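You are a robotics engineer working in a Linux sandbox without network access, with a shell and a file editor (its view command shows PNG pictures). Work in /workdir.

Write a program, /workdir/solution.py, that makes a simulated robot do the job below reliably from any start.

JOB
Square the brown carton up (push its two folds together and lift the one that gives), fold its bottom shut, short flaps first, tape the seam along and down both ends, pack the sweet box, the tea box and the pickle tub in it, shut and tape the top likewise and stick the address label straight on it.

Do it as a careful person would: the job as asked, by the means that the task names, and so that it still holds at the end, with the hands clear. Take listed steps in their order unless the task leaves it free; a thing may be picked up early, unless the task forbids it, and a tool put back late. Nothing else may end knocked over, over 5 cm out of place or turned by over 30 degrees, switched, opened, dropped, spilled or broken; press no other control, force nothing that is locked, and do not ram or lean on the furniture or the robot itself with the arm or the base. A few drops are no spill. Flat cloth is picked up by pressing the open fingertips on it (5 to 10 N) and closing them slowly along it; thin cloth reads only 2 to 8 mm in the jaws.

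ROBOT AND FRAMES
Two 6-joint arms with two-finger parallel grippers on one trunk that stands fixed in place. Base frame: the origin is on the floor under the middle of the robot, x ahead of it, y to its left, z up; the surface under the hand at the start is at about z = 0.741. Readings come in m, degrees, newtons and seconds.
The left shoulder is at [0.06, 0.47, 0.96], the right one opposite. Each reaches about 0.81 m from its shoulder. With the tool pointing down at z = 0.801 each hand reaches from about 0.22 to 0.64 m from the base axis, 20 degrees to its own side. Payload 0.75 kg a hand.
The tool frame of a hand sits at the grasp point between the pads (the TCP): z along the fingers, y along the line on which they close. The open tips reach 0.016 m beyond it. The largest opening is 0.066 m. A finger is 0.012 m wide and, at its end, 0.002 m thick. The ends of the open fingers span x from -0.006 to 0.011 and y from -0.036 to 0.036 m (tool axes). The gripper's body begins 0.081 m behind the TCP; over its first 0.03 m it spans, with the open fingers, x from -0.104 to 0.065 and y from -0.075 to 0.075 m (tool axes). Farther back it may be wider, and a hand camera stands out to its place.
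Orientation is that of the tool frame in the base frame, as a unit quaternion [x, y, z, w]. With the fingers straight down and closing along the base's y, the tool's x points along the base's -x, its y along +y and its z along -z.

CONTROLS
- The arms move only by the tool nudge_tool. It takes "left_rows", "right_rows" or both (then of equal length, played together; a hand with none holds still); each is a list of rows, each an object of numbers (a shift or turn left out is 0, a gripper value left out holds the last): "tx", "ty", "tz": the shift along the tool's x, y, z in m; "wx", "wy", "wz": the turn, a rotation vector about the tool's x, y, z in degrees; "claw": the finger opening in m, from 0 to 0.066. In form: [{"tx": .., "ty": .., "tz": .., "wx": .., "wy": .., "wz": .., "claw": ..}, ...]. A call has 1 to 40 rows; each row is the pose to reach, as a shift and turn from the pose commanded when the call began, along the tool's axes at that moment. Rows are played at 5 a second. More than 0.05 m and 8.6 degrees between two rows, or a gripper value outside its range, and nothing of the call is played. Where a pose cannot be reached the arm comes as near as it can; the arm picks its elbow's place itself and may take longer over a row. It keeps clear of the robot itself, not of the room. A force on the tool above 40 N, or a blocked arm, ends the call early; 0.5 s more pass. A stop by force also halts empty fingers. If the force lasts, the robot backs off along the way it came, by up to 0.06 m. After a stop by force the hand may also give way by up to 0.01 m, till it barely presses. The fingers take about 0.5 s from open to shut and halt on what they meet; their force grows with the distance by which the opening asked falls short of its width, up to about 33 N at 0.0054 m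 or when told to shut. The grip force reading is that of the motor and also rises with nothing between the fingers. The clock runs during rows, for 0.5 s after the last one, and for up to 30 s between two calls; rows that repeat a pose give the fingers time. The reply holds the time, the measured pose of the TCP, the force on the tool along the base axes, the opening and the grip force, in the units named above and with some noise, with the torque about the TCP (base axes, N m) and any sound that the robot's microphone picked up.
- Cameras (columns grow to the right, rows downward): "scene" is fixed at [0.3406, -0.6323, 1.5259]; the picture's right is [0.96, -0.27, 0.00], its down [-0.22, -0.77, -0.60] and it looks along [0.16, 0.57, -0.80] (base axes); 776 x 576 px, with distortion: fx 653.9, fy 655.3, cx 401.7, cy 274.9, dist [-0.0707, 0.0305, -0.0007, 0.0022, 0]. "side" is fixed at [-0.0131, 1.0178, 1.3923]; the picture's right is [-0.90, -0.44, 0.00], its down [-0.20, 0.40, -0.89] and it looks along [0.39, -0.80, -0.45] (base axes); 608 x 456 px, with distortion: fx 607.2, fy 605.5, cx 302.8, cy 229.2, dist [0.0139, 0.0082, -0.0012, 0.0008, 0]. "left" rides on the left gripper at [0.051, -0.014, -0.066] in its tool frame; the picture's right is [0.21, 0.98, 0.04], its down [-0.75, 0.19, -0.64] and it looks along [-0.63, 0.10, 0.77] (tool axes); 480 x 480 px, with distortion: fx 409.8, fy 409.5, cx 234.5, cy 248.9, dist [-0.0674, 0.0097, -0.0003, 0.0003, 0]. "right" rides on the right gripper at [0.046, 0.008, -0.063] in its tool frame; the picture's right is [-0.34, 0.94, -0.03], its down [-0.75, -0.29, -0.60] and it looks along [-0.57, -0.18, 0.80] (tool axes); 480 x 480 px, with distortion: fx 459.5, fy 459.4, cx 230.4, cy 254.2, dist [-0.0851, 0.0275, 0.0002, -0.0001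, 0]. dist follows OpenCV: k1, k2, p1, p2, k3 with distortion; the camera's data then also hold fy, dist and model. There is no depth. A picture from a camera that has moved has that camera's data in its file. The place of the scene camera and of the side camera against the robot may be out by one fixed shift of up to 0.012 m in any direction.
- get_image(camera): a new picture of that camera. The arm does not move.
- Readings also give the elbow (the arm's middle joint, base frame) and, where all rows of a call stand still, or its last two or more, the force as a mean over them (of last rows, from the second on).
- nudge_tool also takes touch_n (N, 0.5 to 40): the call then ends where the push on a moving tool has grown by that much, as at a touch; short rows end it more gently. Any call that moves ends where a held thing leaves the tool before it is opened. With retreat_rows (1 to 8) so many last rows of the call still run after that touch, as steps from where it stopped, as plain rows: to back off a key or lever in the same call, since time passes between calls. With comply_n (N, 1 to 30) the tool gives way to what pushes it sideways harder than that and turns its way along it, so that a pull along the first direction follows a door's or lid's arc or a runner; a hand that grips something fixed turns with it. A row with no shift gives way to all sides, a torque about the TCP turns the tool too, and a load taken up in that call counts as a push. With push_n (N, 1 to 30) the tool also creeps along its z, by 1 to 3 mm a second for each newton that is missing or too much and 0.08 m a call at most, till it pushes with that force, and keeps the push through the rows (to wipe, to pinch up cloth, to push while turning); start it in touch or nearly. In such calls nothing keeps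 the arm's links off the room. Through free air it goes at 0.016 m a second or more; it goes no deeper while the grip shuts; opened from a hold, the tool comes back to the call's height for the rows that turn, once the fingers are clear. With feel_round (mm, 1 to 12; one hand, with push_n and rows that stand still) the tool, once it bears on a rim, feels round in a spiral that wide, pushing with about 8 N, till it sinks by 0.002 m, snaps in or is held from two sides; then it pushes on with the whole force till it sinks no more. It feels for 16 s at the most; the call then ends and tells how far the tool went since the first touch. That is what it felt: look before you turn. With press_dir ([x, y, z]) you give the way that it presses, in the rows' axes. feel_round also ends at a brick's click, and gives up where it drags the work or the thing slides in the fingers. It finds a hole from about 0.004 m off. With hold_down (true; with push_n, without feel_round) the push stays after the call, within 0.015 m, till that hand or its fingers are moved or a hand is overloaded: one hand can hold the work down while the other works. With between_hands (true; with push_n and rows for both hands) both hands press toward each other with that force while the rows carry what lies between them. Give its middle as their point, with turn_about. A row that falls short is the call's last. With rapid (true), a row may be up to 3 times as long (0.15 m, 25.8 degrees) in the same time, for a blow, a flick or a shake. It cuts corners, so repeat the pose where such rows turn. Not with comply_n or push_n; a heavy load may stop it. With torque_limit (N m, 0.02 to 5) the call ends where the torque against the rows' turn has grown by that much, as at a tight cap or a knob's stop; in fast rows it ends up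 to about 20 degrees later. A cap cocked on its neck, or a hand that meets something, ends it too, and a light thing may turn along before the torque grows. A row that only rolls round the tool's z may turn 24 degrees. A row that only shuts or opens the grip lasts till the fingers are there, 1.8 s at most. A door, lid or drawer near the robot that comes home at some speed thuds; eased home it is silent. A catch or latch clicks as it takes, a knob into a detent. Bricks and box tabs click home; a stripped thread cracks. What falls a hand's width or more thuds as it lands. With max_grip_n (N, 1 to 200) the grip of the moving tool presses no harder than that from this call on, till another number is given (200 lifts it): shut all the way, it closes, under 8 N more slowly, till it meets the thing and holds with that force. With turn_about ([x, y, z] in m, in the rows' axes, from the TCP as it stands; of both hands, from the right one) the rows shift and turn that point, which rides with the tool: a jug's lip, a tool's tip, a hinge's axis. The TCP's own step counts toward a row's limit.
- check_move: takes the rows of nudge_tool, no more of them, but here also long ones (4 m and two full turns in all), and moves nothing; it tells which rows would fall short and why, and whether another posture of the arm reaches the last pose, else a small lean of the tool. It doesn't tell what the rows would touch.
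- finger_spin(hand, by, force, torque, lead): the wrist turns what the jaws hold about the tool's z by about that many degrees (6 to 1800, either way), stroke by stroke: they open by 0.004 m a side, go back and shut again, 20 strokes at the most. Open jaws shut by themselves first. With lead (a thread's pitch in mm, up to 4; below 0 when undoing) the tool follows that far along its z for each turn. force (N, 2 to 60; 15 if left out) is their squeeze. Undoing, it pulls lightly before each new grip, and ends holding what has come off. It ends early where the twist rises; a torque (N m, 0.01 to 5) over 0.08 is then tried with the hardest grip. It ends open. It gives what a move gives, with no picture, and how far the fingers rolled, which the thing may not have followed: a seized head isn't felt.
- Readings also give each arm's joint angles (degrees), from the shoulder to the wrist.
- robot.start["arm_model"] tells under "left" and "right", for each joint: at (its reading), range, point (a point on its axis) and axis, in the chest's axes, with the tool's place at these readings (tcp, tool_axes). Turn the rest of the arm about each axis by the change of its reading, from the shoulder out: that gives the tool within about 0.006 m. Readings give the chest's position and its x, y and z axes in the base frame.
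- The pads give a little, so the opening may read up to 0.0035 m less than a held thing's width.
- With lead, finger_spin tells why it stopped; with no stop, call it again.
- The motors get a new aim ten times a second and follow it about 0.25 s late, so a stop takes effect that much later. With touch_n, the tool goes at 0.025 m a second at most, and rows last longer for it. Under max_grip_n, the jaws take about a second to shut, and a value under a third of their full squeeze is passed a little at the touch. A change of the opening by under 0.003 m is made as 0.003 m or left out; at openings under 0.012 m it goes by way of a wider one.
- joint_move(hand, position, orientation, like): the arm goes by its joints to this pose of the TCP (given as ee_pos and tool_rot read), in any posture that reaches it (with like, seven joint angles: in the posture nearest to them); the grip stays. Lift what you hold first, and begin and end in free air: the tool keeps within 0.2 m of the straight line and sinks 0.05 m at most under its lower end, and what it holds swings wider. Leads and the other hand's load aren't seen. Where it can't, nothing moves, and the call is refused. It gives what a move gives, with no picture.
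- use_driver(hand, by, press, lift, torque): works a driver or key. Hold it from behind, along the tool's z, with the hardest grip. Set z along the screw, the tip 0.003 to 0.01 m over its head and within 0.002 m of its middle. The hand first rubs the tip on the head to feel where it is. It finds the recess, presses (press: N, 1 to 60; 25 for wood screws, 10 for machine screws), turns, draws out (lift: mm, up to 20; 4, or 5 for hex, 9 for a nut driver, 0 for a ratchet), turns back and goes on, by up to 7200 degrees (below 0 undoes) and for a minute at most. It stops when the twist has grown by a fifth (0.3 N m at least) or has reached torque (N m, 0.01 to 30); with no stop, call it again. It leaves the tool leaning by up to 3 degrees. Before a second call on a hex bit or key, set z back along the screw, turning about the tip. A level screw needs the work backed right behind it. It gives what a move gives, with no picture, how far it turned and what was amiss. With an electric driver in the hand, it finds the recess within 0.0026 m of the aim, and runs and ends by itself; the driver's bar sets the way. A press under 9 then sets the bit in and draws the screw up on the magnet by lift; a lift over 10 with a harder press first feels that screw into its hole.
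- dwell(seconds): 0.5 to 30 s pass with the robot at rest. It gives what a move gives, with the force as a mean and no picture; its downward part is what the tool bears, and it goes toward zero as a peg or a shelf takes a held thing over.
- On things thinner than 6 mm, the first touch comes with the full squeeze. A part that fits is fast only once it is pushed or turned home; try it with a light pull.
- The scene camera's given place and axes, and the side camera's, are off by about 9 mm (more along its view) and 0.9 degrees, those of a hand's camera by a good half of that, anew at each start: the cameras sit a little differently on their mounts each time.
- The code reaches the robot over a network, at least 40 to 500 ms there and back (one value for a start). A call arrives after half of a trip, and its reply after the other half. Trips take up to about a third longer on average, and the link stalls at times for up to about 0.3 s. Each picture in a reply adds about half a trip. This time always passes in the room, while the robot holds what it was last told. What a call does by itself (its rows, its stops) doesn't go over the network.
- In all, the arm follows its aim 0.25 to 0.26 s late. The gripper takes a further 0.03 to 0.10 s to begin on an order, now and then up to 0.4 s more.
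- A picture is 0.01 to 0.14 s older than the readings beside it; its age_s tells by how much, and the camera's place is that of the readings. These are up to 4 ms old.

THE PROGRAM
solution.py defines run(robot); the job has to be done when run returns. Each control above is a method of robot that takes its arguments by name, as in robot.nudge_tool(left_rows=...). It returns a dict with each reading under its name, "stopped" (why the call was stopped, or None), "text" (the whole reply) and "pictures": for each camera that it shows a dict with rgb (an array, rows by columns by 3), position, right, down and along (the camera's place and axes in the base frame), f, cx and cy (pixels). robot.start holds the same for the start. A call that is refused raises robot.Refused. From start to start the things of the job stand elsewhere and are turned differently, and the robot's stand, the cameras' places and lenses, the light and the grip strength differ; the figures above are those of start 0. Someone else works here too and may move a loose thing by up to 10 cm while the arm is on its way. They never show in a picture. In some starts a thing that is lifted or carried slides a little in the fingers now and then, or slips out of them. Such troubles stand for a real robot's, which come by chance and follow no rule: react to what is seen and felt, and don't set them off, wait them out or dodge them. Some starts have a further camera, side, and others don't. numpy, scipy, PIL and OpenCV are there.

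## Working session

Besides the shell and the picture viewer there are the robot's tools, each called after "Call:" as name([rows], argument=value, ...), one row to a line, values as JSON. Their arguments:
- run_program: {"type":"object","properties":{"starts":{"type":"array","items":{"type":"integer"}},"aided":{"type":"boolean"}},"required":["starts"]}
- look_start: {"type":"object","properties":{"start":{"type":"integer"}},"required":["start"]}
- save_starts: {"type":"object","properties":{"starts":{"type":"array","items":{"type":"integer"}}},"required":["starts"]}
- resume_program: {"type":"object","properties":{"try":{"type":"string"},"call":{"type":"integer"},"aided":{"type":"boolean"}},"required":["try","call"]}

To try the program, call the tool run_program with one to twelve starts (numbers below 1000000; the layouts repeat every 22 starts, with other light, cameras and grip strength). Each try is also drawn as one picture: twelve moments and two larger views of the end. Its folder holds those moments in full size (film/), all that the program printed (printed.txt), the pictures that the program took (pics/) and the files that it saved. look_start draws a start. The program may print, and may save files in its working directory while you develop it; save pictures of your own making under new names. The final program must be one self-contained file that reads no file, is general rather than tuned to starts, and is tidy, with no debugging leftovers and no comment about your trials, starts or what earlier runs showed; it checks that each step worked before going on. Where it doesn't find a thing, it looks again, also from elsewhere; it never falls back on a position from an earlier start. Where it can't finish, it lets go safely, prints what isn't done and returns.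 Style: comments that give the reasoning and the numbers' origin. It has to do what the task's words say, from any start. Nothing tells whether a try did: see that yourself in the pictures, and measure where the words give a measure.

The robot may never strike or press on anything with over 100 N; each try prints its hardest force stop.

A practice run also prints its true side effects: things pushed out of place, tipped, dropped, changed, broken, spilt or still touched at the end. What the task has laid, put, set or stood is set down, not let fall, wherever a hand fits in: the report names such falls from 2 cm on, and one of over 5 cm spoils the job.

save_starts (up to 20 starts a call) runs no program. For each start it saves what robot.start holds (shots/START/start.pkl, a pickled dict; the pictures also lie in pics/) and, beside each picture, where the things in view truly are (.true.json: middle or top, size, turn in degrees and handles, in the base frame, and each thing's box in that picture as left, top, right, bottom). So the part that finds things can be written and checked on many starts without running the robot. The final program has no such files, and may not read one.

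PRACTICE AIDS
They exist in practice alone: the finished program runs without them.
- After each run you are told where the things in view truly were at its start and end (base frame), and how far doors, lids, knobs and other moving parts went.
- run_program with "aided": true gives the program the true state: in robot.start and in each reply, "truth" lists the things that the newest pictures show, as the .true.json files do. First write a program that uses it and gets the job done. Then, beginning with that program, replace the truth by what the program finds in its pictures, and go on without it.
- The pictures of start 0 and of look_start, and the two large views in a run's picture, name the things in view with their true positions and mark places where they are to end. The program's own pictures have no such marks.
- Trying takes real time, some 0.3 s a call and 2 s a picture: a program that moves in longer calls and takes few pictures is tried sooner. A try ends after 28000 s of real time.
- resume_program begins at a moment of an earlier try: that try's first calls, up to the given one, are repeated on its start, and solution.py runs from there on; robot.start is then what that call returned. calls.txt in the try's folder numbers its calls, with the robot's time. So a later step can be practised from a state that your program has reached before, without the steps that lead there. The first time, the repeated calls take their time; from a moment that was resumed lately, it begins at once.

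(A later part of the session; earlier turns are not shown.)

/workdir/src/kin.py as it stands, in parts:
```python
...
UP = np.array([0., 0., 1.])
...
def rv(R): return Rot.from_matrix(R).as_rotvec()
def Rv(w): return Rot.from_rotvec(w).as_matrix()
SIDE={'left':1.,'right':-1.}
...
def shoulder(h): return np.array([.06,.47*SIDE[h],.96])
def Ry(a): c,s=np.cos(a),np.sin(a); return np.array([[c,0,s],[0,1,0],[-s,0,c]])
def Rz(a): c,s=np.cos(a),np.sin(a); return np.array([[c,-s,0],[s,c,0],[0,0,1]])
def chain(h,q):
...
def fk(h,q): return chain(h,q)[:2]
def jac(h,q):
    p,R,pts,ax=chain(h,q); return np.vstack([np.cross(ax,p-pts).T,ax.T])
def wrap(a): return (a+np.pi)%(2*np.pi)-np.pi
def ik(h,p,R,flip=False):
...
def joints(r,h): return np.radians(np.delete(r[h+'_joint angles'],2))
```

View /workdir/v/a.png

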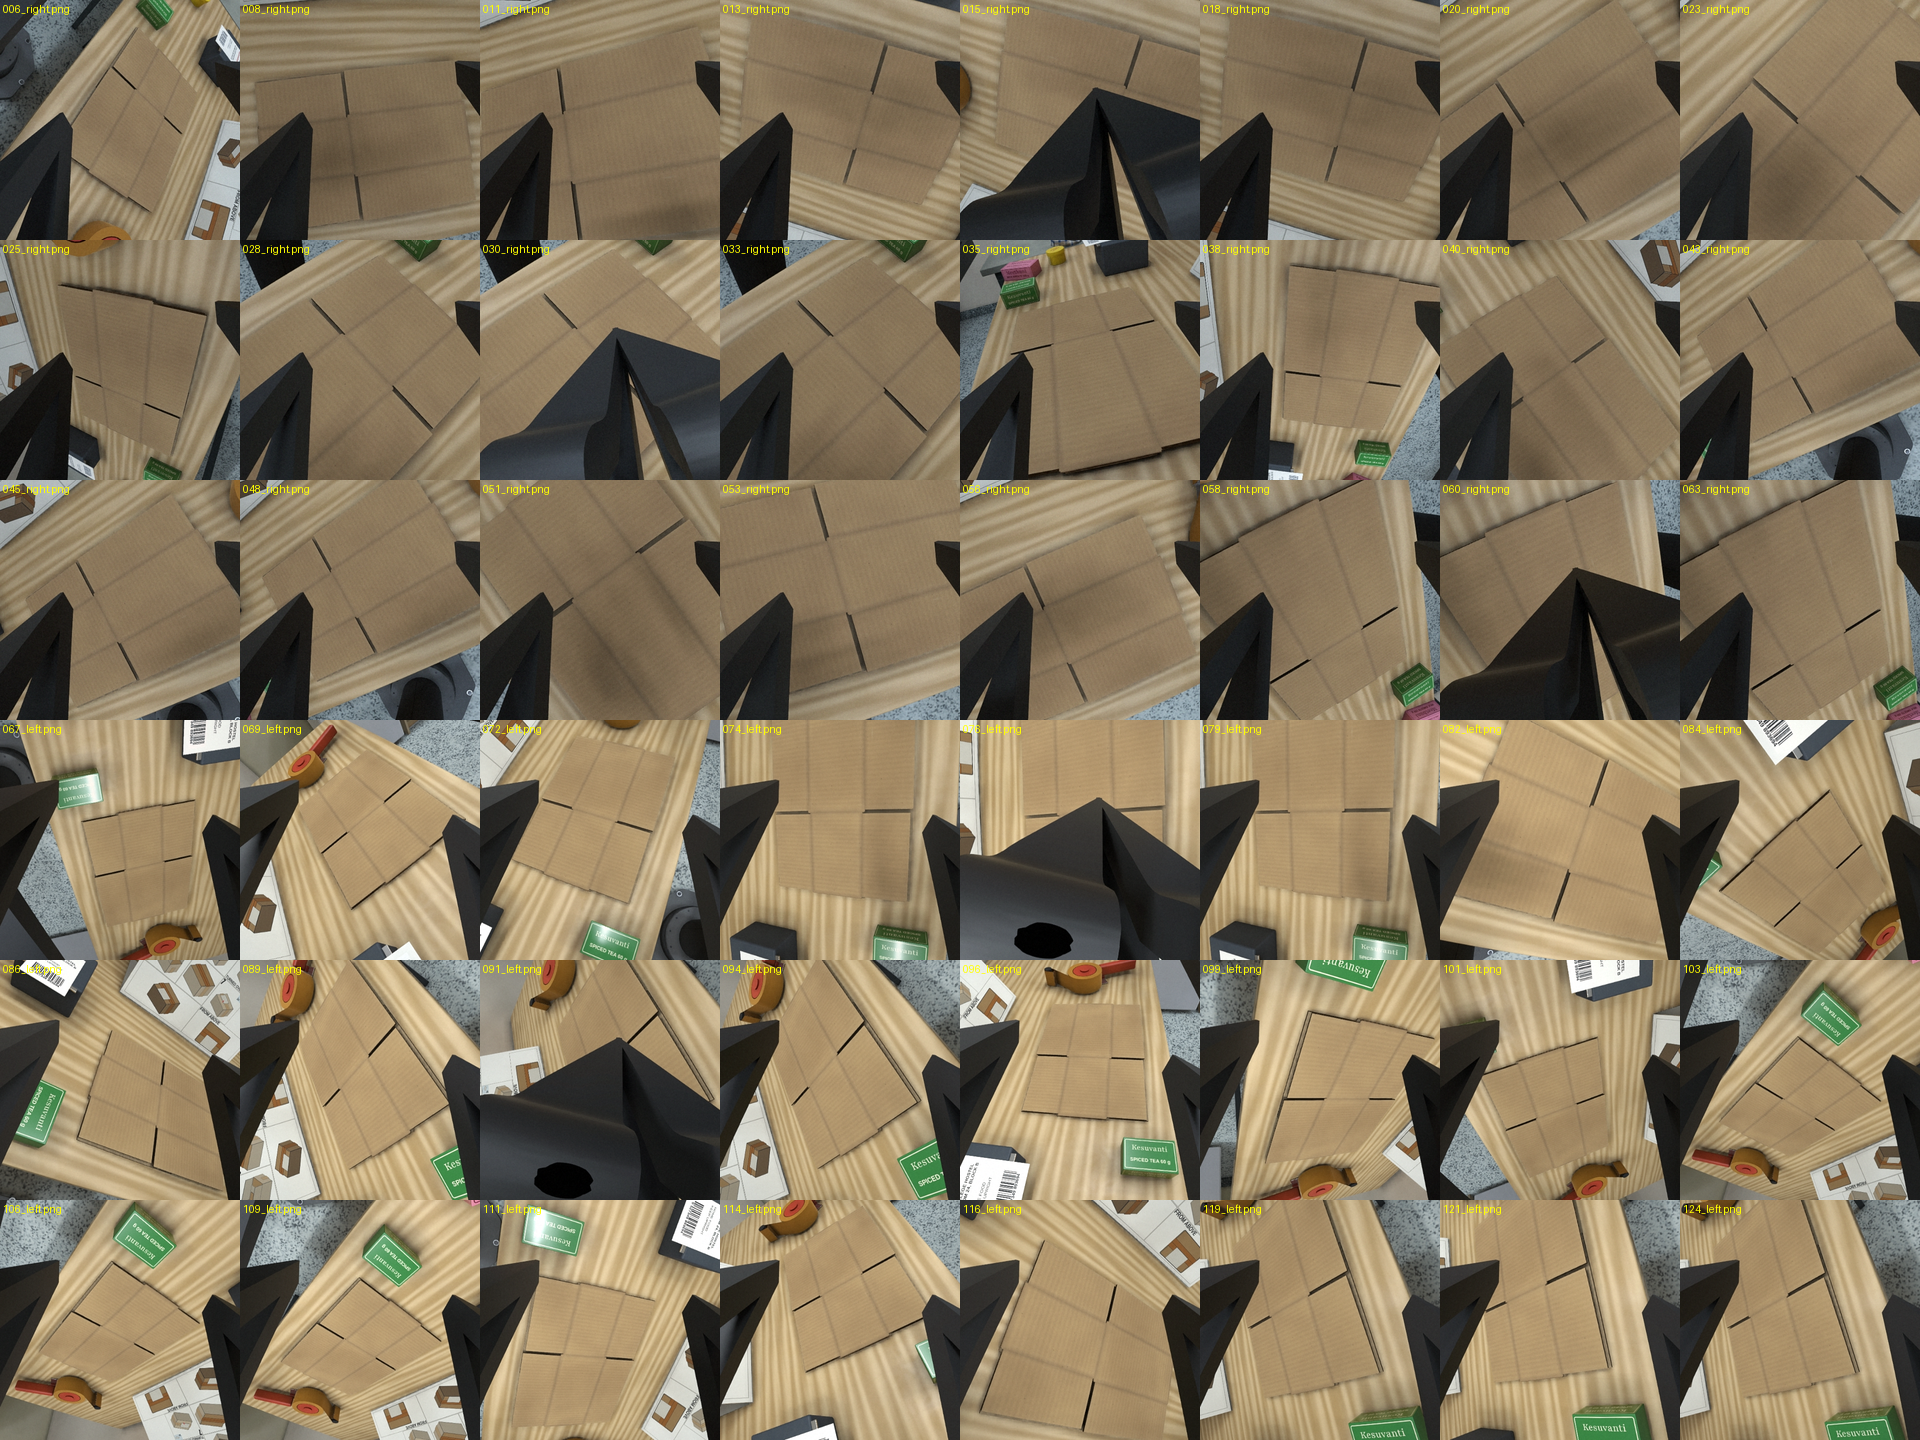

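```bash
cd /workdir; mkdir -p an; cat > an/stiff.py <<'E'
exec(open('src/kin.py').read())
np.set_printoptions(linewidth=200,suppress=True,precision=2)
for run in ('003_start0','003_start5'):
  L=pickle.load(open(f'runs/{run}/log.pkl','rb'))
  for h in SIDE:
    X=[];prev=None
    for e in L:
        if e['kind']=='pic': continue
        if prev is not None and np.allclose(e['cmd'][h][0],prev): continue
        prev=e['cmd'][h][0]
        r=e['last']; q=joints(r,h); qc=ik(h,*e['cmd'][h],flip=q[4]<0)
        J=jac(h,q); tau=J.T@np.r_[r[h+'_ft_force'],r[h+'_wrist_torque']]
        p,R,pts,ax=chain(h,q)
        g=[[np.cross(c-pts[j],-UP)@ax[j] for j in range(6)] for c in (pts[2],pts[3],p)]
        X.append((np.degrees(wrap(q-qc)),tau,*g))
    X=np.array(X)[2:-1]
    print(run,h,len(X))
    for j in range(6):
        A=np.column_stack([X[:,1,j],np.ones(len(X))]+([X[:,2,j]] if j==1 else [])+([X[:,3,j]] if j in(1,2) else [])+([X[:,4,j]] if j in(1,2,3,4) else []))
        c,*_=np.linalg.lstsq(A,X[:,0,j],rcond=None)
        print(j,'dq mean/sd %.2f %.2f'%(X[:,0,j].mean(),X[:,0,j].std()),'tau mean/sd/max %.2f %.2f %.2f'%(X[:,1,j].mean(),X[:,1,j].std(),abs(X[:,1,j]).max()),'fit',c,'res %.3f'%(A@c-X[:,0,j]).std())
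E
python3 an/stiff.py
cat > an/truecam.py <<'E'
exec(open('src/kin.py').read())
from scipy.optimize import least_squares
np.set_printoptions(linewidth=200,suppress=True,precision=2)
def proj(pic,c,C,P):
    X=(P-c)@C; x=X[...,0]/X[...,2]; y=X[...,1]/X[...,2]; k1,k2,p1,p2,_=pic['dist']; r2=x*x+y*y; d=1+k1*r2+k2*r2*r2
    return np.stack([pic['f']*(x*d+2*p1*x*y+p2*(r2+2*x*x))+pic['cx'],pic['fy']*(y*d+p1*(r2+2*y*y)+2*p2*x*y)+pic['cy']],-1)
S=np.array([[i,j,k] for i in(-.5,.5) for j in(-.5,.5) for k in(-.5,.5)])
def panels(T,g):
    c=T['brown carton']; yaw=np.radians(c['yaw']+g[2]); R=Rz(yaw); o=np.array(c['centre'])+[g[0]/1e3,g[1]/1e3,0]
    gap,fl,fs,dz,th,hs=g[3]/1e3+.003,g[4]/1e3+.075,g[5]/1e3+.075,g[6]/1e3+.004,np.radians(2+g[7]),.0465+g[8]/1e3
    rise=.15*np.sin(th); out={}
    for n,a,z,l,sl,hh,f in(('front',0,0,.21,0,.0505,fl),('right',.18,rise/2,.15,th,hs,fs),('back',.15,rise+dz,.21,0,.0505,fl),('left',-.03,rise/2+dz,.15,th,hs,fs)):
        M=Ry(-sl)
        out['brown carton '+n+' wall' if n!='front' else 'brown carton']=((S*[l,2*hh,.004])@M.T+[a,0,z])@R.T+o
        for e,s in(('top',1),('bottom',-1)): out[f'brown carton {n} {e} flap']=((S*[l-2*gap,f,.004])@M.T+[a,s*(hh+f/2),z])@R.T+o
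    for k,n in enumerate(('tea box','sweet box','address label')):
        t=T[n]; out[n]=(S*t['size'])@Rz(np.radians(t['yaw'])).T+t['centre']
    return out
def solve(run):
    L=pickle.load(open(f'runs/{run}/log.pkl','rb')); T={}
    for e in L:
        for t in e['truth']: T[t['name']]=t
    E=[(e,*next(iter(e['pictures'].items()))) for e in L if e['kind']=='pic']
    def res(x,e,pic,P):
        C=Rv(x[3:]/100)@np.column_stack([pic['right'],pic['down'],pic['along']]); c=pic['position']+x[:3]/1e3; r=[]
        H,W=pic['rgb'].shape[:2]
        for t in e['truth']:
            if 'box' in t and t['name'] in P:
                uv=proj(pic,c,C,P[t['name']]); ok=(uv>-20.5).all(1)&(uv<[W+20,H+20]).all(1)
                r+=list(np.r_[uv[ok].min(0),uv[ok].max(0)]-t['box']) if ok.any() else [10]*4
        return np.array(r)
    g=np.zeros(9); X=[]; P=panels(T,g); rng=np.random.default_rng(0)
    for e,h,pic in E:
        best=None
        for k in range(8):
            x=np.r_[0,0,0,rng.normal(0,4,3)]*(k>0)
            for fs in(8,2,.7): s=least_squares(lambda x:np.r_[res(x,e,pic,P),x*.01],x,loss='cauchy',f_scale=fs); x=s.x
            if best is None or s.cost<best.cost: best=s
            if np.mean(abs(best.fun)<3)>.85: break
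        X.append(best.x)
    from scipy.sparse import lil_matrix
    ns=[len(res(x,e,pic,P)) for x,(e,h,pic) in zip(X,E)]; sp=lil_matrix((sum(ns),9+6*len(E))); sp[:,:9]=1; k=0
    for i,n in enumerate(ns): sp[k:k+n,9+6*i:15+6*i]=1; k+=n
    def f(z):
        P=panels(T,z[:9]); return np.concatenate([res(z[9+6*i:15+6*i],e,pic,P) for i,(e,h,pic) in enumerate(E)])
    s=least_squares(f,np.r_[g,np.ravel(X)],jac_sparsity=sp,loss='cauchy',f_scale=.7,max_nfev=60,x_scale='jac')
    print(run,'g',s.x[:9],'med',np.median(abs(s.fun))); P=panels(T,s.x[:9]); out=[]
    for i,(e,h,pic) in enumerate(E):
        s1=least_squares(lambda x:np.r_[res(x,e,pic,P),x*.01],s.x[9+6*i:15+6*i],loss='cauchy',f_scale=.7); x=s1.x; r=res(x,e,pic,P)
        sd=np.sqrt(np.diag(np.linalg.inv(s1.jac.T@s1.jac)))*.4
        out.append(dict(h=h,x=x,J=s1.jac,sd=sd,ok=np.mean(abs(r)<1.5),last=e['last'],cmd=e['cmd'],pic={k:v for k,v in pic.items() if k!='rgb'}))
    pickle.dump(out,open(f'an/{run}_cams.pkl','wb'))
if __name__=='__main__':
    import sys
    solve(sys.argv[1])
E
(python3 an/truecam.py 003_start0 & python3 an/truecam.py 003_start5; wait)
```

```text
003_start0 left 23
0 dq mean/sd -0.08 0.26 tau mean/sd/max -0.24 0.74 1.77 fit [ 0.14 -0.05] res 0.243
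1 dq mean/sd 1.06 0.63 tau mean/sd/max 0.32 0.73 1.38 fit [ 0.12 -0.16 -8.76  2.31  3.06] res 0.589
2 dq mean/sd 0.55 0.59 tau mean/sd/max 0.18 1.68 2.60 fit [ 0.25 -1.64  6.05  1.3 ] res 0.357
3 dq mean/sd 0.05 0.71 tau mean/sd/max -0.05 0.24 0.71 fit [0.25 0.13 3.78] res 0.620
4 dq mean/sd -0.02 0.24 tau mean/sd/max 0.25 1.33 2.35 fit [-0.08 -0.01  0.56] res 0.214
5 dq mean/sd -0.23 0.68 tau mean/sd/max -0.02 0.08 0.15 fit [ 2.38 -0.18] res 0.654
003_start0 g [0. 0. 0. 0. 0. 0. 0. 0. 0.] med nan
003_start5 g [0. 0. 0. 0. 0. 0. 0. 0. 0.] med nan
Traceback (most recent call last):
  File "/workdir/an/stiff.py", line 15, in <module>
    X.append((np.degrees(wrap(q-qc)),tau,*g))
                              ~^~~
TypeError: unsupported operand type(s) for -: 'float' and 'NoneType'
numpy/_core/fromnumeric.py:3860: RuntimeWarning: Mean of empty slice.
  return _methods._mean(a, axis=axis, dtype=dtype,
numpy/_core/_methods.py:144: RuntimeWarning: invalid value encountered in scalar divide
  ret = ret.dtype.type(ret / rcount)
numpy/_core/fromnumeric.py:3860: RuntimeWarning: Mean of empty slice.
  return _methods._mean(a, axis=axis, dtype=dtype,
numpy/_core/_methods.py:144: RuntimeWarning: invalid value encountered in scalar divide
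  ret = ret.dtype.type(ret / rcount)
```

```bash
cd /workdir; grep -E "UNREACH|TEXT|STOP" runs/003_start0/printed.txt | sort | uniq -c | head; python3 - <<'E'
import pickle,json
L=pickle.load(open('runs/003_start0/log.pkl','rb'))
e=L[10] if L[10]['kind']=='pic' else L[11]
print(e['kind'],e['truth'][:2])
for e in L[4:30]:
    if e['kind']!='pic': print(e['last']['right_ft_force'],e['last']['right_wrist_torque'])
E
ls runs/003_start0/pics | head -20
```

```text
      4 UNREACH right [ 0.536 -0.205  0.975] None
pic [{'name': 'brown carton', 'centre': [0.477, -0.1, 0.743], 'size': [0.21, 0.101, 0.004], 'yaw': -93.0, 'tilt': 0, 'foot_top_z': [0.741, 0.745]}, {'name': 'sweet box', 'centre': [0.367, 0.255, 0.76], 'size': [0.103, 0.055, 0.037], 'yaw': -28.0, 'tilt': 0, 'foot_top_z': [0.741, 0.778]}]
[-5.1, -6.9, -1.7] [0.05, 0.11, -0.1]
[2.9, 4.6, -0.3] [0.02, 0.05, -0.03]
[-8.2, -6.3, -2.7] [0.02, -0.08, 0.03]
[4.0, 3.1, -1.0] [0.14, 0.02, 0.04]
[2.1, 2.5, 3.7] [-0.1, 0.03, -0.07]
[5.4, 5.4, 0.4] [0.03, 0.09, -0.12]
[-6.9, -9.6, -1.1] [0.09, 0.04, 0.1]
[4.3, 2.3, 1.3] [-0.07, 0.07, 0.03]
[-11.4, -1.2, -0.1] [0.0, -0.08, -0.01]
[-8.0, -1.7, -0.1] [-0.04, -0.11, -0.04]
[13.3, 2.4, -1.0] [0.02, 0.1, 0.01]
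[5.5, -1.1, -3.1] [0.0, 0.05, 0.09]
000_left.json
000_left.png
000_right.json
000_right.png
000_scene.json
000_scene.png
000_side.json
000_side.png
001_left.json
001_left.png
002_right.json
002_right.png
006_right.json
006_right.png
008_right.json
008_right.png
011_right.json
011_right.png
013_right.json
013_right.png
```

```bash
cd /workdir; cat > an/shotcam.py <<'E'
exec(open('an/truecam.py').read().split('def solve')[0])
import json,glob
from scipy.sparse import lil_matrix
E=[]
for i in range(20):
    T={}
    for f in glob.glob(f'shots/{i}/pics/*.true.json'):
        for t in json.load(open(f))['things']: T[t['name']]=t
    s=pickle.load(open(f'shots/{i}/start.pkl','rb'))
    # carton pose from all panel centres
    def f(g):
        P=panels(T,np.r_[g,np.zeros(6)]); return np.concatenate([P[n].mean(0)-T[n]['centre'] for n in P if n in T and n.startswith('brown')])*1e3
    r=least_squares(f,np.zeros(3)); 
    for h,pic in s['pictures'].items(): E.append((i,h,pic,T,r.x,json.load(open(f'shots/{i}/pics/000_{h}.true.json'))['things'],s))
def res(x,e,g):
    i,h,pic,T,g0,things,_=e; P=panels(T,np.r_[g0,g]) if not isinstance(g,dict) else g
    C=Rv(np.radians(x[3:]))@np.column_stack([pic['right'],pic['down'],pic['along']]); c=pic['position']+x[:3]/1e3; r=[]
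    H,W=pic['rgb'].shape[:2]
    for t in things:
        if 'box' in t and t['name'] in P and (t['name'].startswith('brown') or t['name'].startswith('addr')):
            uv=proj(pic,c,C,P[t['name']]); ok=(uv>-20.5).all(1)&(uv<[W+20,H+20]).all(1)
            r+=list(np.r_[uv[ok].min(0),uv[ok].max(0)]-t['box']-.5) if ok.any() else [10]*4
    return np.r_[r,x[:3]*.05,x[3:]*.3]
Es=[e for e in E if e[1]=='scene']
X=[least_squares(res,np.zeros(6),args=(e,panels(e[3],np.r_[e[4],np.zeros(6)])),loss='cauchy',f_scale=2).x for e in Es]
ns=[len(res(x,e,np.zeros(6))) for x,e in zip(X,Es)]; sp=lil_matrix((sum(ns),6+6*len(Es))); sp[:,:6]=1;k=0
for i,n in enumerate(ns): sp[k:k+n,6+6*i:12+6*i]=1; k+=n
s=least_squares(lambda z:np.concatenate([res(z[6+6*i:12+6*i],e,z[:6]) for i,e in enumerate(Es)]),np.r_[np.zeros(6),np.ravel(X)],jac_sparsity=sp,loss='cauchy',max_nfev=40,x_scale='jac')
print(s.x[:6],np.median(abs(s.fun))); X=s.x[6:].reshape(-1,6); print(X.mean(0),X.std(0))
pickle.dump(X,open('an/scene_err.pkl','wb'))
E
python3 an/shotcam.py
```

```text
[0.59 0.04 0.19 0.09 0.06 0.24] 0.42913474717635147
[  2.96  -2.51 -12.56   0.55   0.19   0.2 ] [ 7.29 11.34  8.57  0.64  0.69  0.5 ]
```

```bash
cd /workdir; cat > an/flatfit.py <<'E'
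exec(open('an/truecam.py').read().split('def solve')[0])
from scipy.ndimage import map_coordinates
def flat_segments():
    # (a0,u0,a1,u1,kind) a: to the right from the front wall's middle; interior lies to the left of direction
    zl=lambda a: .0058+.0052*min(1,(a+.105)/.15)
    G=.0035; out=[]
    def add(a0,u0,a1,u1,kind,inward=(0,0)):
        n=max(1,round(np.hypot(a1-a0,u1-u0)/.022))
        for k in range(n):
            t=(k+np.linspace(.1,.9,9))/n; a=a0+(a1-a0)*t; u=u0+(u1-u0)*t
            out.append((np.column_stack([a,u,[zl(x) for x in a]]),kind,np.array([*inward,0.])))
    for s in(1,-1):
        add(-.105+G,s*.1215,.045-G,s*.1215,'e',(0,-s)); add(.045+G,s*.1255,.255-G,s*.1255,'e',(0,-s))
        add(-.105+G,s*.05,-.105+G,s*.12,'e',(1,0)); add(.255-G,s*.054,.255-G,s*.124,'e',(-1,0))
        add(.045-G,s*.052,.045-G,s*.12,'e',(-1,0)); add(.045+G,s*.052,.045+G,s*.12,'e',(1,0))
        add(-.1,s*.0465,.04,s*.0465,'l',(0,1)); add(.05,s*.0505,.25,s*.0505,'l',(0,1))
    add(-.105,-.044,-.105,.044,'e',(1,0)); add(.255,-.046,.255,.046,'e',(-1,0)); add(.045,-.042,.045,.042,'l',(1,0))
    return np.array([o[0] for o in out]),np.array([o[1]=='e' for o in out]),np.array([o[2] for o in out])
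def axes(pic):
    U,_,V=np.linalg.svd(np.column_stack([pic['right'],pic['down'],pic['along']])); return U@V
if __name__=='__main__':
    L=pickle.load(open('runs/003_start0/log.pkl','rb'))
    E=[(e,*next(iter(e['pictures'].items()))) for e in L if e['kind']=='pic']
    ims=[cv2.resize(E[k][2]['rgb'],None,fx=2,fy=2,interpolation=cv2.INTER_CUBIC) for k in (11,52)]
    cv2.imwrite('v/a.png',np.hstack(ims)[...,::-1])
E
python3 an/flatfit.py
```

```text
(no output)
```

View /workdir/v/a.png

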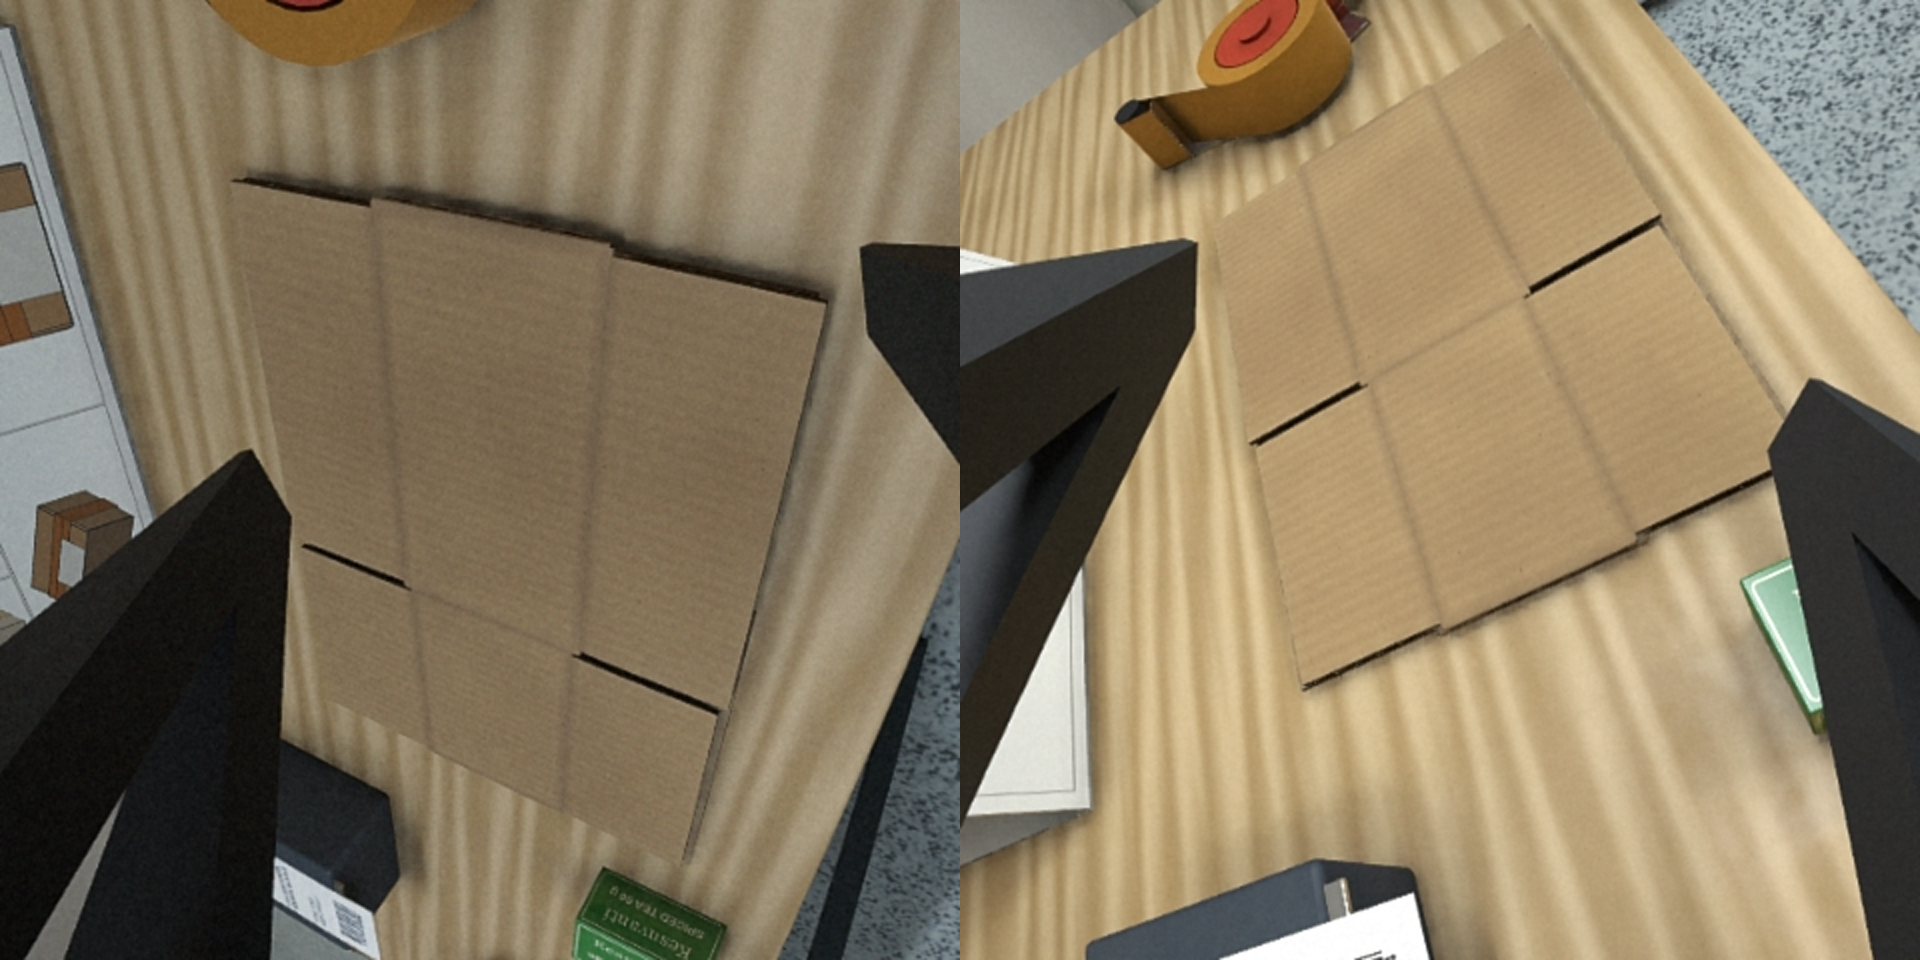

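```bash
cd /workdir; python3 - <<'E'
s=open('an/flatfit.py').read().split("if __name__")[0]
s+='''
def feats(rgb):
    l=np.log(cv2.GaussianBlur(rgb.astype(np.float32),(0,0),.6)+8)
    return np.dstack([l.mean(2),2*(l[...,0]-l[...,2]),3*(l[...,0]-l[...,1])])
def samp(F,uv):
    sh=uv.shape[:-1]; m=uv.reshape(-1,sh[-1],2).astype(np.float32)
    return cv2.remap(F,m[...,0],m[...,1],cv2.INTER_LINEAR,borderMode=cv2.BORDER_CONSTANT,borderValue=(np.nan,)*3).reshape(*sh,-1)
def scores(pic,F,c,C,P,ise,inw,R):
    uv=proj(pic,c,C,P); t=uv[:,-1]-uv[:,0]; n=t[:,::-1]*[1,-1]/np.linalg.norm(t,axis=1)[:,None]
    s=((proj(pic,c,C,P[:,4]+inw*.001)-uv[:,4])*n).sum(1); n*=-np.sign(s)[:,None]; ppm=abs(s)
    M=10; d=np.arange(-R-M,R+M+1)
    pr=samp(F,uv[:,:,None]+d[:,None]*n[:,None,None]).mean(1)
    at=lambda k: pr[:,M+k:M+k+2*R+1]
    g=np.linalg.norm(at(1)-at(-1),axis=2); un=np.linalg.norm((at(-2)+at(-3))/2-(at(-5)+at(-6)+at(-7))/3,axis=2)
    e=np.log1p(g/.03)*np.exp(-(un/(.08+.2*g))**2)*(at(-3)[...,1]>.5)*(at(-3)[...,0]>4)
    w=np.clip(np.round(ppm*3.5),2,8).astype(int); i=np.arange(len(P))[:,None]; j=M+np.arange(2*R+1)
    l=np.minimum(pr[i,j+w[:,None],0],pr[i,j-w[:,None],0])-(at(0)*2+at(1)+at(-1))[...,0]/4
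    l2=(pr[i,j+w[:,None],0]+pr[i,j-w[:,None],0])/2-(at(0)*2+at(1)+at(-1))[...,0]/4
    l=np.log1p(np.clip(l2,0,.2)/.03)*(l>0)*(at(0)[...,1]>.5)*(l2<.3)
    return np.nan_to_num(np.where(ise[:,None],e,l)),uv[:,4],n
def fitcam(pic,P,ise,inw,rng=7):
    F=feats(pic['rgb']); c=pic['position']; C0=axes(pic); x=np.zeros(6)
    cam=lambda x:(c+x[:3]/1e3,Rv(np.radians(x[3:]))@C0)
    keep=((P[:,4]-c)@C0)[:,2]/np.linalg.norm(P[:,4]-c,axis=1)>.7; P,ise,inw=P[keep],ise[keep],inw[keep]
    for R,span,st in((70,rng,.35),(30,2.5,.25)):
        S,uv,n=scores(pic,F,*cam(x),P,ise,inw,R); S=cv2.dilate(S,np.ones((1,7)))
        J=np.array([((proj(pic,*cam(x+np.r_[0,0,0,C0[:,k]*.1]),P[:,4])-uv)*n).sum(1)*10 for k in range(3)])
        g=np.arange(-span,span+.01,st); G=np.array(np.meshgrid(g,g,g[::2])).reshape(3,-1).T
        sc=S[np.arange(len(P)),np.clip(np.round(G@J).astype(int)+R,0,2*R)].sum(1)
        x[3:]+=C0@G[sc.argmax()]
    for R in(12,8,5,3,3):
        S,uv,n=scores(pic,F,*cam(x),P,ise,inw,R); k=np.clip(S.argmax(1),1,2*R-1); i=np.arange(len(P))
        a,b,d=S[i,k-1],S[i,k],S[i,k+1]; off=k-R+np.clip(.5*(a-d)/np.minimum(a-2*b+d,-1e-6),-.5,.5); w=np.clip(b-.4,0,1)*(b>=a)*(b>=d)
        tgt=(uv*n).sum(1)+off
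        s=least_squares(lambda x:np.r_[((proj(pic,*cam(x),P[:,4])*n).sum(1)-tgt)*w,x[:3]*.01*R],x,loss='cauchy',f_scale=R/4); x=s.x
    r=s.fun[:-3]; good=(w>.3)&(abs(r)<1.2*w)
    im=pic['rgb'].copy()
    for p,gd in zip(proj(pic,*cam(x),P),good): cv2.line(im,tuple(p[1].round().astype(int)),tuple(p[-2].round().astype(int)),(0,255,0) if gd else (255,0,0),1)
    return x,s.jac,good.sum(),(w>.3).sum(),np.median(abs(r[w>.3])),im
if __name__=='__main__':
    import sys
    run=sys.argv[1]
    L=pickle.load(open(f'runs/{run}/log.pkl','rb')); T={}
    for e in L:
        for t in e['truth']: T[t['name']]=t
    def f(g):
        P=panels(T,np.r_[g,np.zeros(6)]); return np.concatenate([P[n].mean(0)-T[n]['centre'] for n in P if n in T and n.startswith('brown')])*1e3
    g=least_squares(f,np.zeros(3)).x; c=T['brown carton']; R=Rz(np.radians(c['yaw']+g[2])); o=np.array(c['centre'])+[g[0]/1e3,g[1]/1e3,0]
    P,ise,inw=flat_segments(); P=P@R.T+o; inw=inw@R.T; out=[]; ims=[]
    for e in L:
        if e['kind']!='pic': continue
        h,pic=next(iter(e['pictures'].items()))
        x,J,ng,nw,med,im=fitcam(pic,P,ise,inw,7 if h in SIDE else 2); print(h,x,ng,nw,round(med,2)); ims.append(cv2.resize(im,(240,240),interpolation=cv2.INTER_AREA))
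        out.append(dict(h=h,x=x,J=J,ok=ng/max(nw,1),n=ng,last=e['last'],cmd=e['cmd'],pic={k:v for k,v in pic.items() if k!='rgb'}))
    pickle.dump(out,open(f'an/{run}_cams.pkl','wb'))
'''
open('an/flatfit.py','w').write(s)
E
time python3 an/flatfit.py 003_start0; python3 an/flatfit.py 003_start5 >/dev/null
```

```text
left [-18.03 -40.21 -19.72   1.14  -5.35  -5.92] 7 12 0.28
right [-1.35  3.56  4.39 -1.33 -1.53 -4.01] 66 72 0.2
right [-4.83  0.57 -1.02 -2.56  4.74 -1.74] 86 87 0.18
right [ 3.7   8.75  9.35  1.31 -2.03 -2.6 ] 75 78 0.31
right [ 1.14  6.96  9.49  2.82 -0.48 -0.32] 58 62 0.33
right [-0.26  0.86  5.37 -2.53 -2.26 -3.97] 76 79 0.31
right [ 0.64  0.82  6.45 -2.14 -2.38 -3.99] 47 49 0.26
scene [ 6.09  5.12 -1.39 -0.17  0.54  0.3 ] 93 93 0.17
right [ 0.09  0.9   5.76 -2.51 -2.1  -4.01] 73 80 0.25
right [ 3.16  8.95  8.95  0.09 -2.57 -2.57] 58 60 0.28
right [ 2.82  8.28  8.9   0.01 -3.76 -2.69] 47 49 0.19
right [ 2.58 -2.79  6.34  0.32 -0.53 -2.26] 86 89 0.17
right [-4.42  3.24 -1.91 -4.58  2.14 -2.22] 57 61 0.36
right [-5.76  3.6  -0.78 -4.46  1.87 -2.94] 37 40 0.21
scene [ 5.96  4.95 -3.57 -0.09  0.54  0.25] 61 62 0.16
right [-3.13  3.6  -1.9  -4.79  2.61 -1.85] 54 59 0.29
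right [-5.65  7.59 -1.57 -1.13  5.33  1.91] 66 75 0.34
right [ 0.72 -3.65  2.52 -1.57 -1.03 -4.25] 83 88 0.25
right [-2.42  7.18  4.9   0.62  1.45 -1.76] 64 67 0.25
right [ 3.78  3.52  9.88  1.12 -1.65 -2.5 ] 75 77 0.22
right [ 3.02  4.89 10.09  1.36 -1.65 -2.15] 73 75 0.23
scene [ 4.46  4.91 -2.7  -0.12  0.44  0.25] 84 85 0.22
right [ 3.38  3.74  9.58  1.09 -1.68 -2.56] 71 75 0.24
right [-0.17  7.41  3.65 -0.43  1.55 -2.31] 48 50 0.36
right [ 5.48  9.76 10.45  1.67 -2.19 -1.96] 52 55 0.3
right [ 4.42  9.72  8.06  0.13 -2.43 -2.89] 68 71 0.23
right [ 1.   -3.84  0.67 -3.61 -0.81 -3.33] 69 81 0.32
right [ 4.47 -2.47  2.63 -3.89 -0.66 -3.35] 28 31 0.32
scene [ 8.92  5.27 -1.73 -0.16  0.73  0.32] 49 49 0.15
right [ 0.82 -3.11  1.4  -3.76 -0.91 -3.27] 68 76 0.29
left [ 4.84 -6.36 -7.98  0.42  0.99 -2.72] 88 91 0.18
left [ 4.24 -2.92 -9.48 -1.82 -1.9  -0.75] 77 83 0.24
left [ 5.61  0.48 -8.2   0.45 -1.55 -1.45] 88 90 0.18
left [ 6.86  4.65 -8.43  0.65 -0.47 -2.22] 70 72 0.2
left [ 9.83  4.3  -6.51  0.8  -0.34 -2.02] 38 39 0.19
scene [ 0.98  1.53 -2.67  0.1   1.87  1.49] 22 26 0.3
left [ 7.    4.07 -8.43  0.73 -0.56 -2.16] 71 73 0.21
left [ 3.4  -3.15 -9.88  1.81  0.75 -1.96] 62 67 0.27
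left [  0.68  -7.71 -10.88   0.9    0.07  -2.14] 82 90 0.26
left [ 5.76 -3.8  -7.73  3.01  0.16 -0.38] 74 77 0.19
left [ 9.85 -0.57 -5.97 -0.21 -1.73 -1.24] 81 88 0.14
left [14.39  1.87 -7.71 -0.46 -1.19 -1.28] 39 46 0.38
scene [-2.19  1.68 -3.37  0.11  1.68  1.38] 18 24 0.38
left [ 9.87 -0.52 -5.14 -0.2  -1.55 -1.25] 78 83 0.14
left [ 4.48 -1.72 -8.91 -0.45 -2.09 -0.67] 90 93 0.2
left [ 8.16 -5.46 -3.06  1.25  0.88 -2.33] 79 87 0.18
left [ 5.35 -6.64 -7.53  0.8   1.   -2.57] 90 93 0.23
left [ 6.99 -5.42 -4.69 -0.01  0.38 -2.64] 80 84 0.16
left [ 7.4  -5.69 -4.65  0.12  0.29 -2.63] 84 88 0.15
scene [14.1   1.91 30.63 -1.36  1.75  3.67] 23 27 0.29
left [ 6.94 -5.39 -4.44  0.02  0.39 -2.64] 82 84 0.15
left [ 8.88 -3.8  -5.97  0.8   1.74 -2.56] 87 91 0.2
left [ 6.85 -1.58 -8.14 -1.01 -1.88 -0.93] 85 93 0.23
left [ 5.32 -3.9  -8.45  2.25  0.17 -1.04] 77 87 0.28
left [ 9.56  1.98 -5.63  0.37 -1.16 -1.47] 71 72 0.21
left [ 9.87  2.55 -5.42  0.55 -1.05 -1.48] 64 70 0.18
scene [-3.07 -0.23 -7.27  0.34  1.64  1.31] 22 27 0.39
left [ 9.67  1.95 -5.75  0.37 -1.16 -1.47] 73 74 0.17
scene [-2.2   0.47 -5.91  0.26  1.69  1.33] 22 26 0.38
side [ 12.3    4.57 -12.09  -0.23  -0.38  -0.41] 75 80 0.11
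real	0m4.668s
user	0m8.493s
sys	0m0.311s
numpy/_core/fromnumeric.py:3860: RuntimeWarning: Mean of empty slice.
  return _methods._mean(a, axis=axis, dtype=dtype,
numpy/_core/_methods.py:144: RuntimeWarning: invalid value encountered in scalar divide
  ret = ret.dtype.type(ret / rcount)
```

```bash
cd /workdir; cat > an/errmodel.py <<'E'
exec(open('an/flatfit.py').read().split("if __name__")[0])
def grav(h,q):
    p,R,pts,ax=chain(h,q); t=np.zeros(6)
    for m,c,n in((.8,(pts[1]+pts[2])/2+(pts[2]-pts[1])*.2,2),(.7,(pts[2]+pts[3])/2+(pts[3]-pts[2])*.1,3),(.8,pts[3]+R@[-.012,0,.085],6)):
        t[:n]+=(np.cross(c-pts[:n],-UP*9.81*m)*ax[:n]).sum(1)
    return t
for run in('003_start0','003_start5'):
  O=pickle.load(open(f'an/{run}_cams.pkl','rb'))
  for h in SIDE:
    E=[o for o in O if o['h']==h and o['n']>45 and o['ok']>.83]
    for o in E:
        o['q']=joints(o['last'],h); o['p'],o['R']=fk(h,o['q']); o['g']=grav(h,o['q'])
        o['c']=o['R'].T@(o['pic']['position']-o['p']); o['C']=o['R'].T@axes(o['pic'])
        o['W']=np.linalg.cholesky(np.linalg.inv(np.linalg.inv(o['J'].T@o['J'])*.7**2+np.diag([.5]*3+[.1]*3)**2)).T
        o['tau']=jac(h,o['q'])[:3].T@o['last'][h+'_ft_force']
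    print(run,h,len(E),'mount sd',np.std([o['c'] for o in E],0)*1e3)
    def pred(z,o):
        q=o['q']; dq=z[:6]+z[12:18]*o['g']+z[18:24]*np.tanh(o['g']/.05)+z[30:36]*np.sin(q)+z[36:42]*np.cos(q)+z[42:48]*np.tanh(o['tau'])+z[48:54]*q
        p,R=fk(h,q+np.radians(dq)); B=Rv(np.radians(z[27:30])); p=shoulder(h)+B@(p-shoulder(h))+z[24:27]/1e3; R=B@R
        c=p+R@(o['c']+z[6:9]/1e3); C=R@Rv(np.radians(z[9:12]))@o['C']
        return np.r_[(c-o['pic']['position'])*1e3,np.degrees(rv(C@axes(o['pic']).T))]
    G=dict(off=range(6),mount=range(6,12),comp=range(13,18),back=range(19,24),base=range(24,30),sin=range(30,42),fr=range(42,45),gain=range(48,54))
    sig=np.r_[[2]*6,[4]*3,[2]*3,0.1,.3,.3,1,1,5,[.5]*6,[3]*3,[.5]*3,[.5]*12,[.3]*6,[.5]*6]
    for use in(['mount'],['off','mount'],['off','mount','comp'],['off','mount','back'],['off','mount','base'],['off','mount','sin'],['off','mount','fr'],['off','mount','gain'],['off','mount','comp','back'],['off','mount','comp','back','base']):
        idx=np.concatenate([list(G[u]) for u in use])
        def full(y): z=np.zeros(54); z[idx]=y; return z
        s=least_squares(lambda y:np.r_[np.concatenate([o['W']@(pred(full(y),o)-o['x']) for o in E]),y/sig[idx]],np.zeros(len(idx)),loss='soft_l1',f_scale=2)
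        r=np.array([pred(full(s.x),o)-o['x'] for o in E])
        print('  ',use,'cost %.0f'%s.cost,np.sqrt((r**2).mean(0)), s.x if len(use) in(2,4) else '')
E
python3 an/errmodel.py
```

```text
003_start0 left 22 mount sd [0.44 0.34 0.26]
   ['mount'] cost 207 [3.66 1.78 1.71 0.29 0.67 0.19] 
   ['off', 'mount'] cost 53 [2.14 0.69 1.86 0.09 0.38 0.09] [-0.36 -0.08  0.12  0.64  0.17 -1.6  -8.58  1.46  6.49 -0.2   0.07  1.44]
   ['off', 'mount', 'comp'] cost 51 [2.11 0.7  1.78 0.09 0.36 0.08] 
   ['off', 'mount', 'back'] cost 51 [2.08 0.72 1.79 0.09 0.36 0.08] 
   ['off', 'mount', 'base'] cost 30 [0.85 0.52 1.2  0.09 0.16 0.06] 
   ['off', 'mount', 'sin'] cost 46 [1.9  0.6  1.58 0.08 0.34 0.09] 
   ['off', 'mount', 'fr'] cost 51 [2.1  0.67 1.84 0.09 0.37 0.09] 
   ['off', 'mount', 'gain'] cost 47 [1.94 0.62 1.63 0.08 0.35 0.1 ] 
   ['off', 'mount', 'comp', 'back'] cost 50 [2.12 0.68 1.77 0.09 0.36 0.08] [-0.37 -0.18  0.42  0.62  0.2  -1.58 -8.7   1.42  6.5  -0.2   0.07  1.46  0.02 -0.1  -0.15 -0.18  0.94 -0.01  0.03  0.05  0.04  0.03]
   ['off', 'mount', 'comp', 'back', 'base'] cost 26 [0.86 0.51 1.14 0.09 0.14 0.06] 
003_start0 right 23 mount sd [0.38 0.38 0.44]
   ['mount'] cost 1117 [2.26 5.41 3.59 1.63 1.07 0.69] 
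   ['off', 'mount'] cost 64 [3.38 1.36 1.86 0.24 0.58 0.06] [ 0.99  0.03  0.07 -2.46 -0.46  1.93  5.36 -1.69 -2.98 -0.19 -0.11  2.91]
   ['off', 'mount', 'comp'] cost 62 [3.31 1.39 1.83 0.25 0.56 0.06] 
   ['off', 'mount', 'back'] cost 64 [3.39 1.36 1.87 0.25 0.58 0.06] 
   ['off', 'mount', 'base'] cost 42 [1.59 1.43 1.16 0.25 0.29 0.06] 
   ['off', 'mount', 'sin'] cost 61 [3.14 1.34 1.79 0.24 0.54 0.07] 
   ['off', 'mount', 'fr'] cost 63 [3.34 1.36 1.84 0.24 0.57 0.06] 
   ['off', 'mount', 'gain'] cost 62 [3.16 1.37 1.83 0.24 0.54 0.07] 
   ['off', 'mount', 'comp', 'back'] cost 62 [3.31 1.38 1.82 0.25 0.56 0.06] [ 0.97  0.03  0.47 -2.43 -0.42  1.97  5.3  -1.73 -2.77 -0.18 -0.09  2.84 -0.   -0.13  0.13  0.27  1.78  0.    0.03 -0.01 -0.01 -0.11]
   ['off', 'mount', 'comp', 'back', 'base'] cost 38 [1.59 1.38 1.05 0.25 0.28 0.07] 
003_start5 left 22 mount sd [0.42 0.52 0.32]
   ['mount'] cost 1125 [2.42 4.29 5.67 2.29 0.85 0.61] 
   ['off', 'mount'] cost 123 [2.04 1.95 2.76 0.35 0.23 0.14] [-0.83 -1.28  1.52  2.54 -1.36  0.2  -5.2  -0.51  7.69  0.28  0.3  -0.11]
   ['off', 'mount', 'comp'] cost 94 [1.81 1.82 2.28 0.32 0.23 0.12] 
   ['off', 'mount', 'back'] cost 114 [1.89 1.86 2.58 0.34 0.23 0.11] 
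   ['off', 'mount', 'base'] cost 24 [1.14 0.87 1.26 0.18 0.11 0.08] 
   ['off', 'mount', 'sin'] cost 86 [1.67 1.73 2.07 0.33 0.2  0.15] 
   ['off', 'mount', 'fr'] cost 119 [2.   1.91 2.7  0.36 0.23 0.13] 
   ['off', 'mount', 'gain'] cost 89 [1.71 1.75 2.16 0.34 0.21 0.13] 
   ['off', 'mount', 'comp', 'back'] cost 93 [1.84 1.8  2.24 0.31 0.22 0.12] [-0.88 -2.01  0.51  2.67 -1.41  0.16 -5.54 -0.17  8.89  0.3   0.4  -0.11  0.08  0.35  0.8   0.07 -0.46 -0.11  0.03 -0.02 -0.06 -0.16]
   ['off', 'mount', 'comp', 'back', 'base'] cost 24 [1.14 0.87 1.23 0.18 0.12 0.08] 
003_start5 right 24 mount sd [0.32 0.59 0.47]
   ['mount'] cost 282 [4.55 2.12 2.15 0.51 1.   0.39] 
   ['off', 'mount'] cost 83 [3.23 1.83 1.4  0.3  0.49 0.14] [-0.06  0.73 -0.93  0.04  0.97 -1.59 -3.99 -2.37  3.85  0.01 -0.21 -1.52]
   ['off', 'mount', 'comp'] cost 73 [2.86 1.86 1.47 0.29 0.43 0.12] 
   ['off', 'mount', 'back'] cost 76 [2.97 1.83 1.42 0.29 0.44 0.13] 
   ['off', 'mount', 'base'] cost 47 [2.09 2.01 1.01 0.32 0.32 0.11] 
   ['off', 'mount', 'sin'] cost 62 [2.38 1.93 1.38 0.31 0.37 0.12] 
   ['off', 'mount', 'fr'] cost 83 [3.19 1.89 1.39 0.3  0.49 0.14] 
   ['off', 'mount', 'gain'] cost 65 [2.43 1.96 1.42 0.31 0.37 0.12] 
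   ['off', 'mount', 'comp', 'back'] cost 71 [2.83 1.86 1.47 0.29 0.43 0.12] [-0.03  1.14 -1.21  0.01  0.97 -1.65 -3.64 -1.94  2.51  0.04 -0.23 -1.4  -0.03  0.06 -0.21 -0.36  0.13  0.07 -0.07 -0.09 -0.02 -0.11]
   ['off', 'mount', 'comp', 'back', 'base'] cost 42 [2.1  2.02 1.03 0.31 0.32 0.09] 
```

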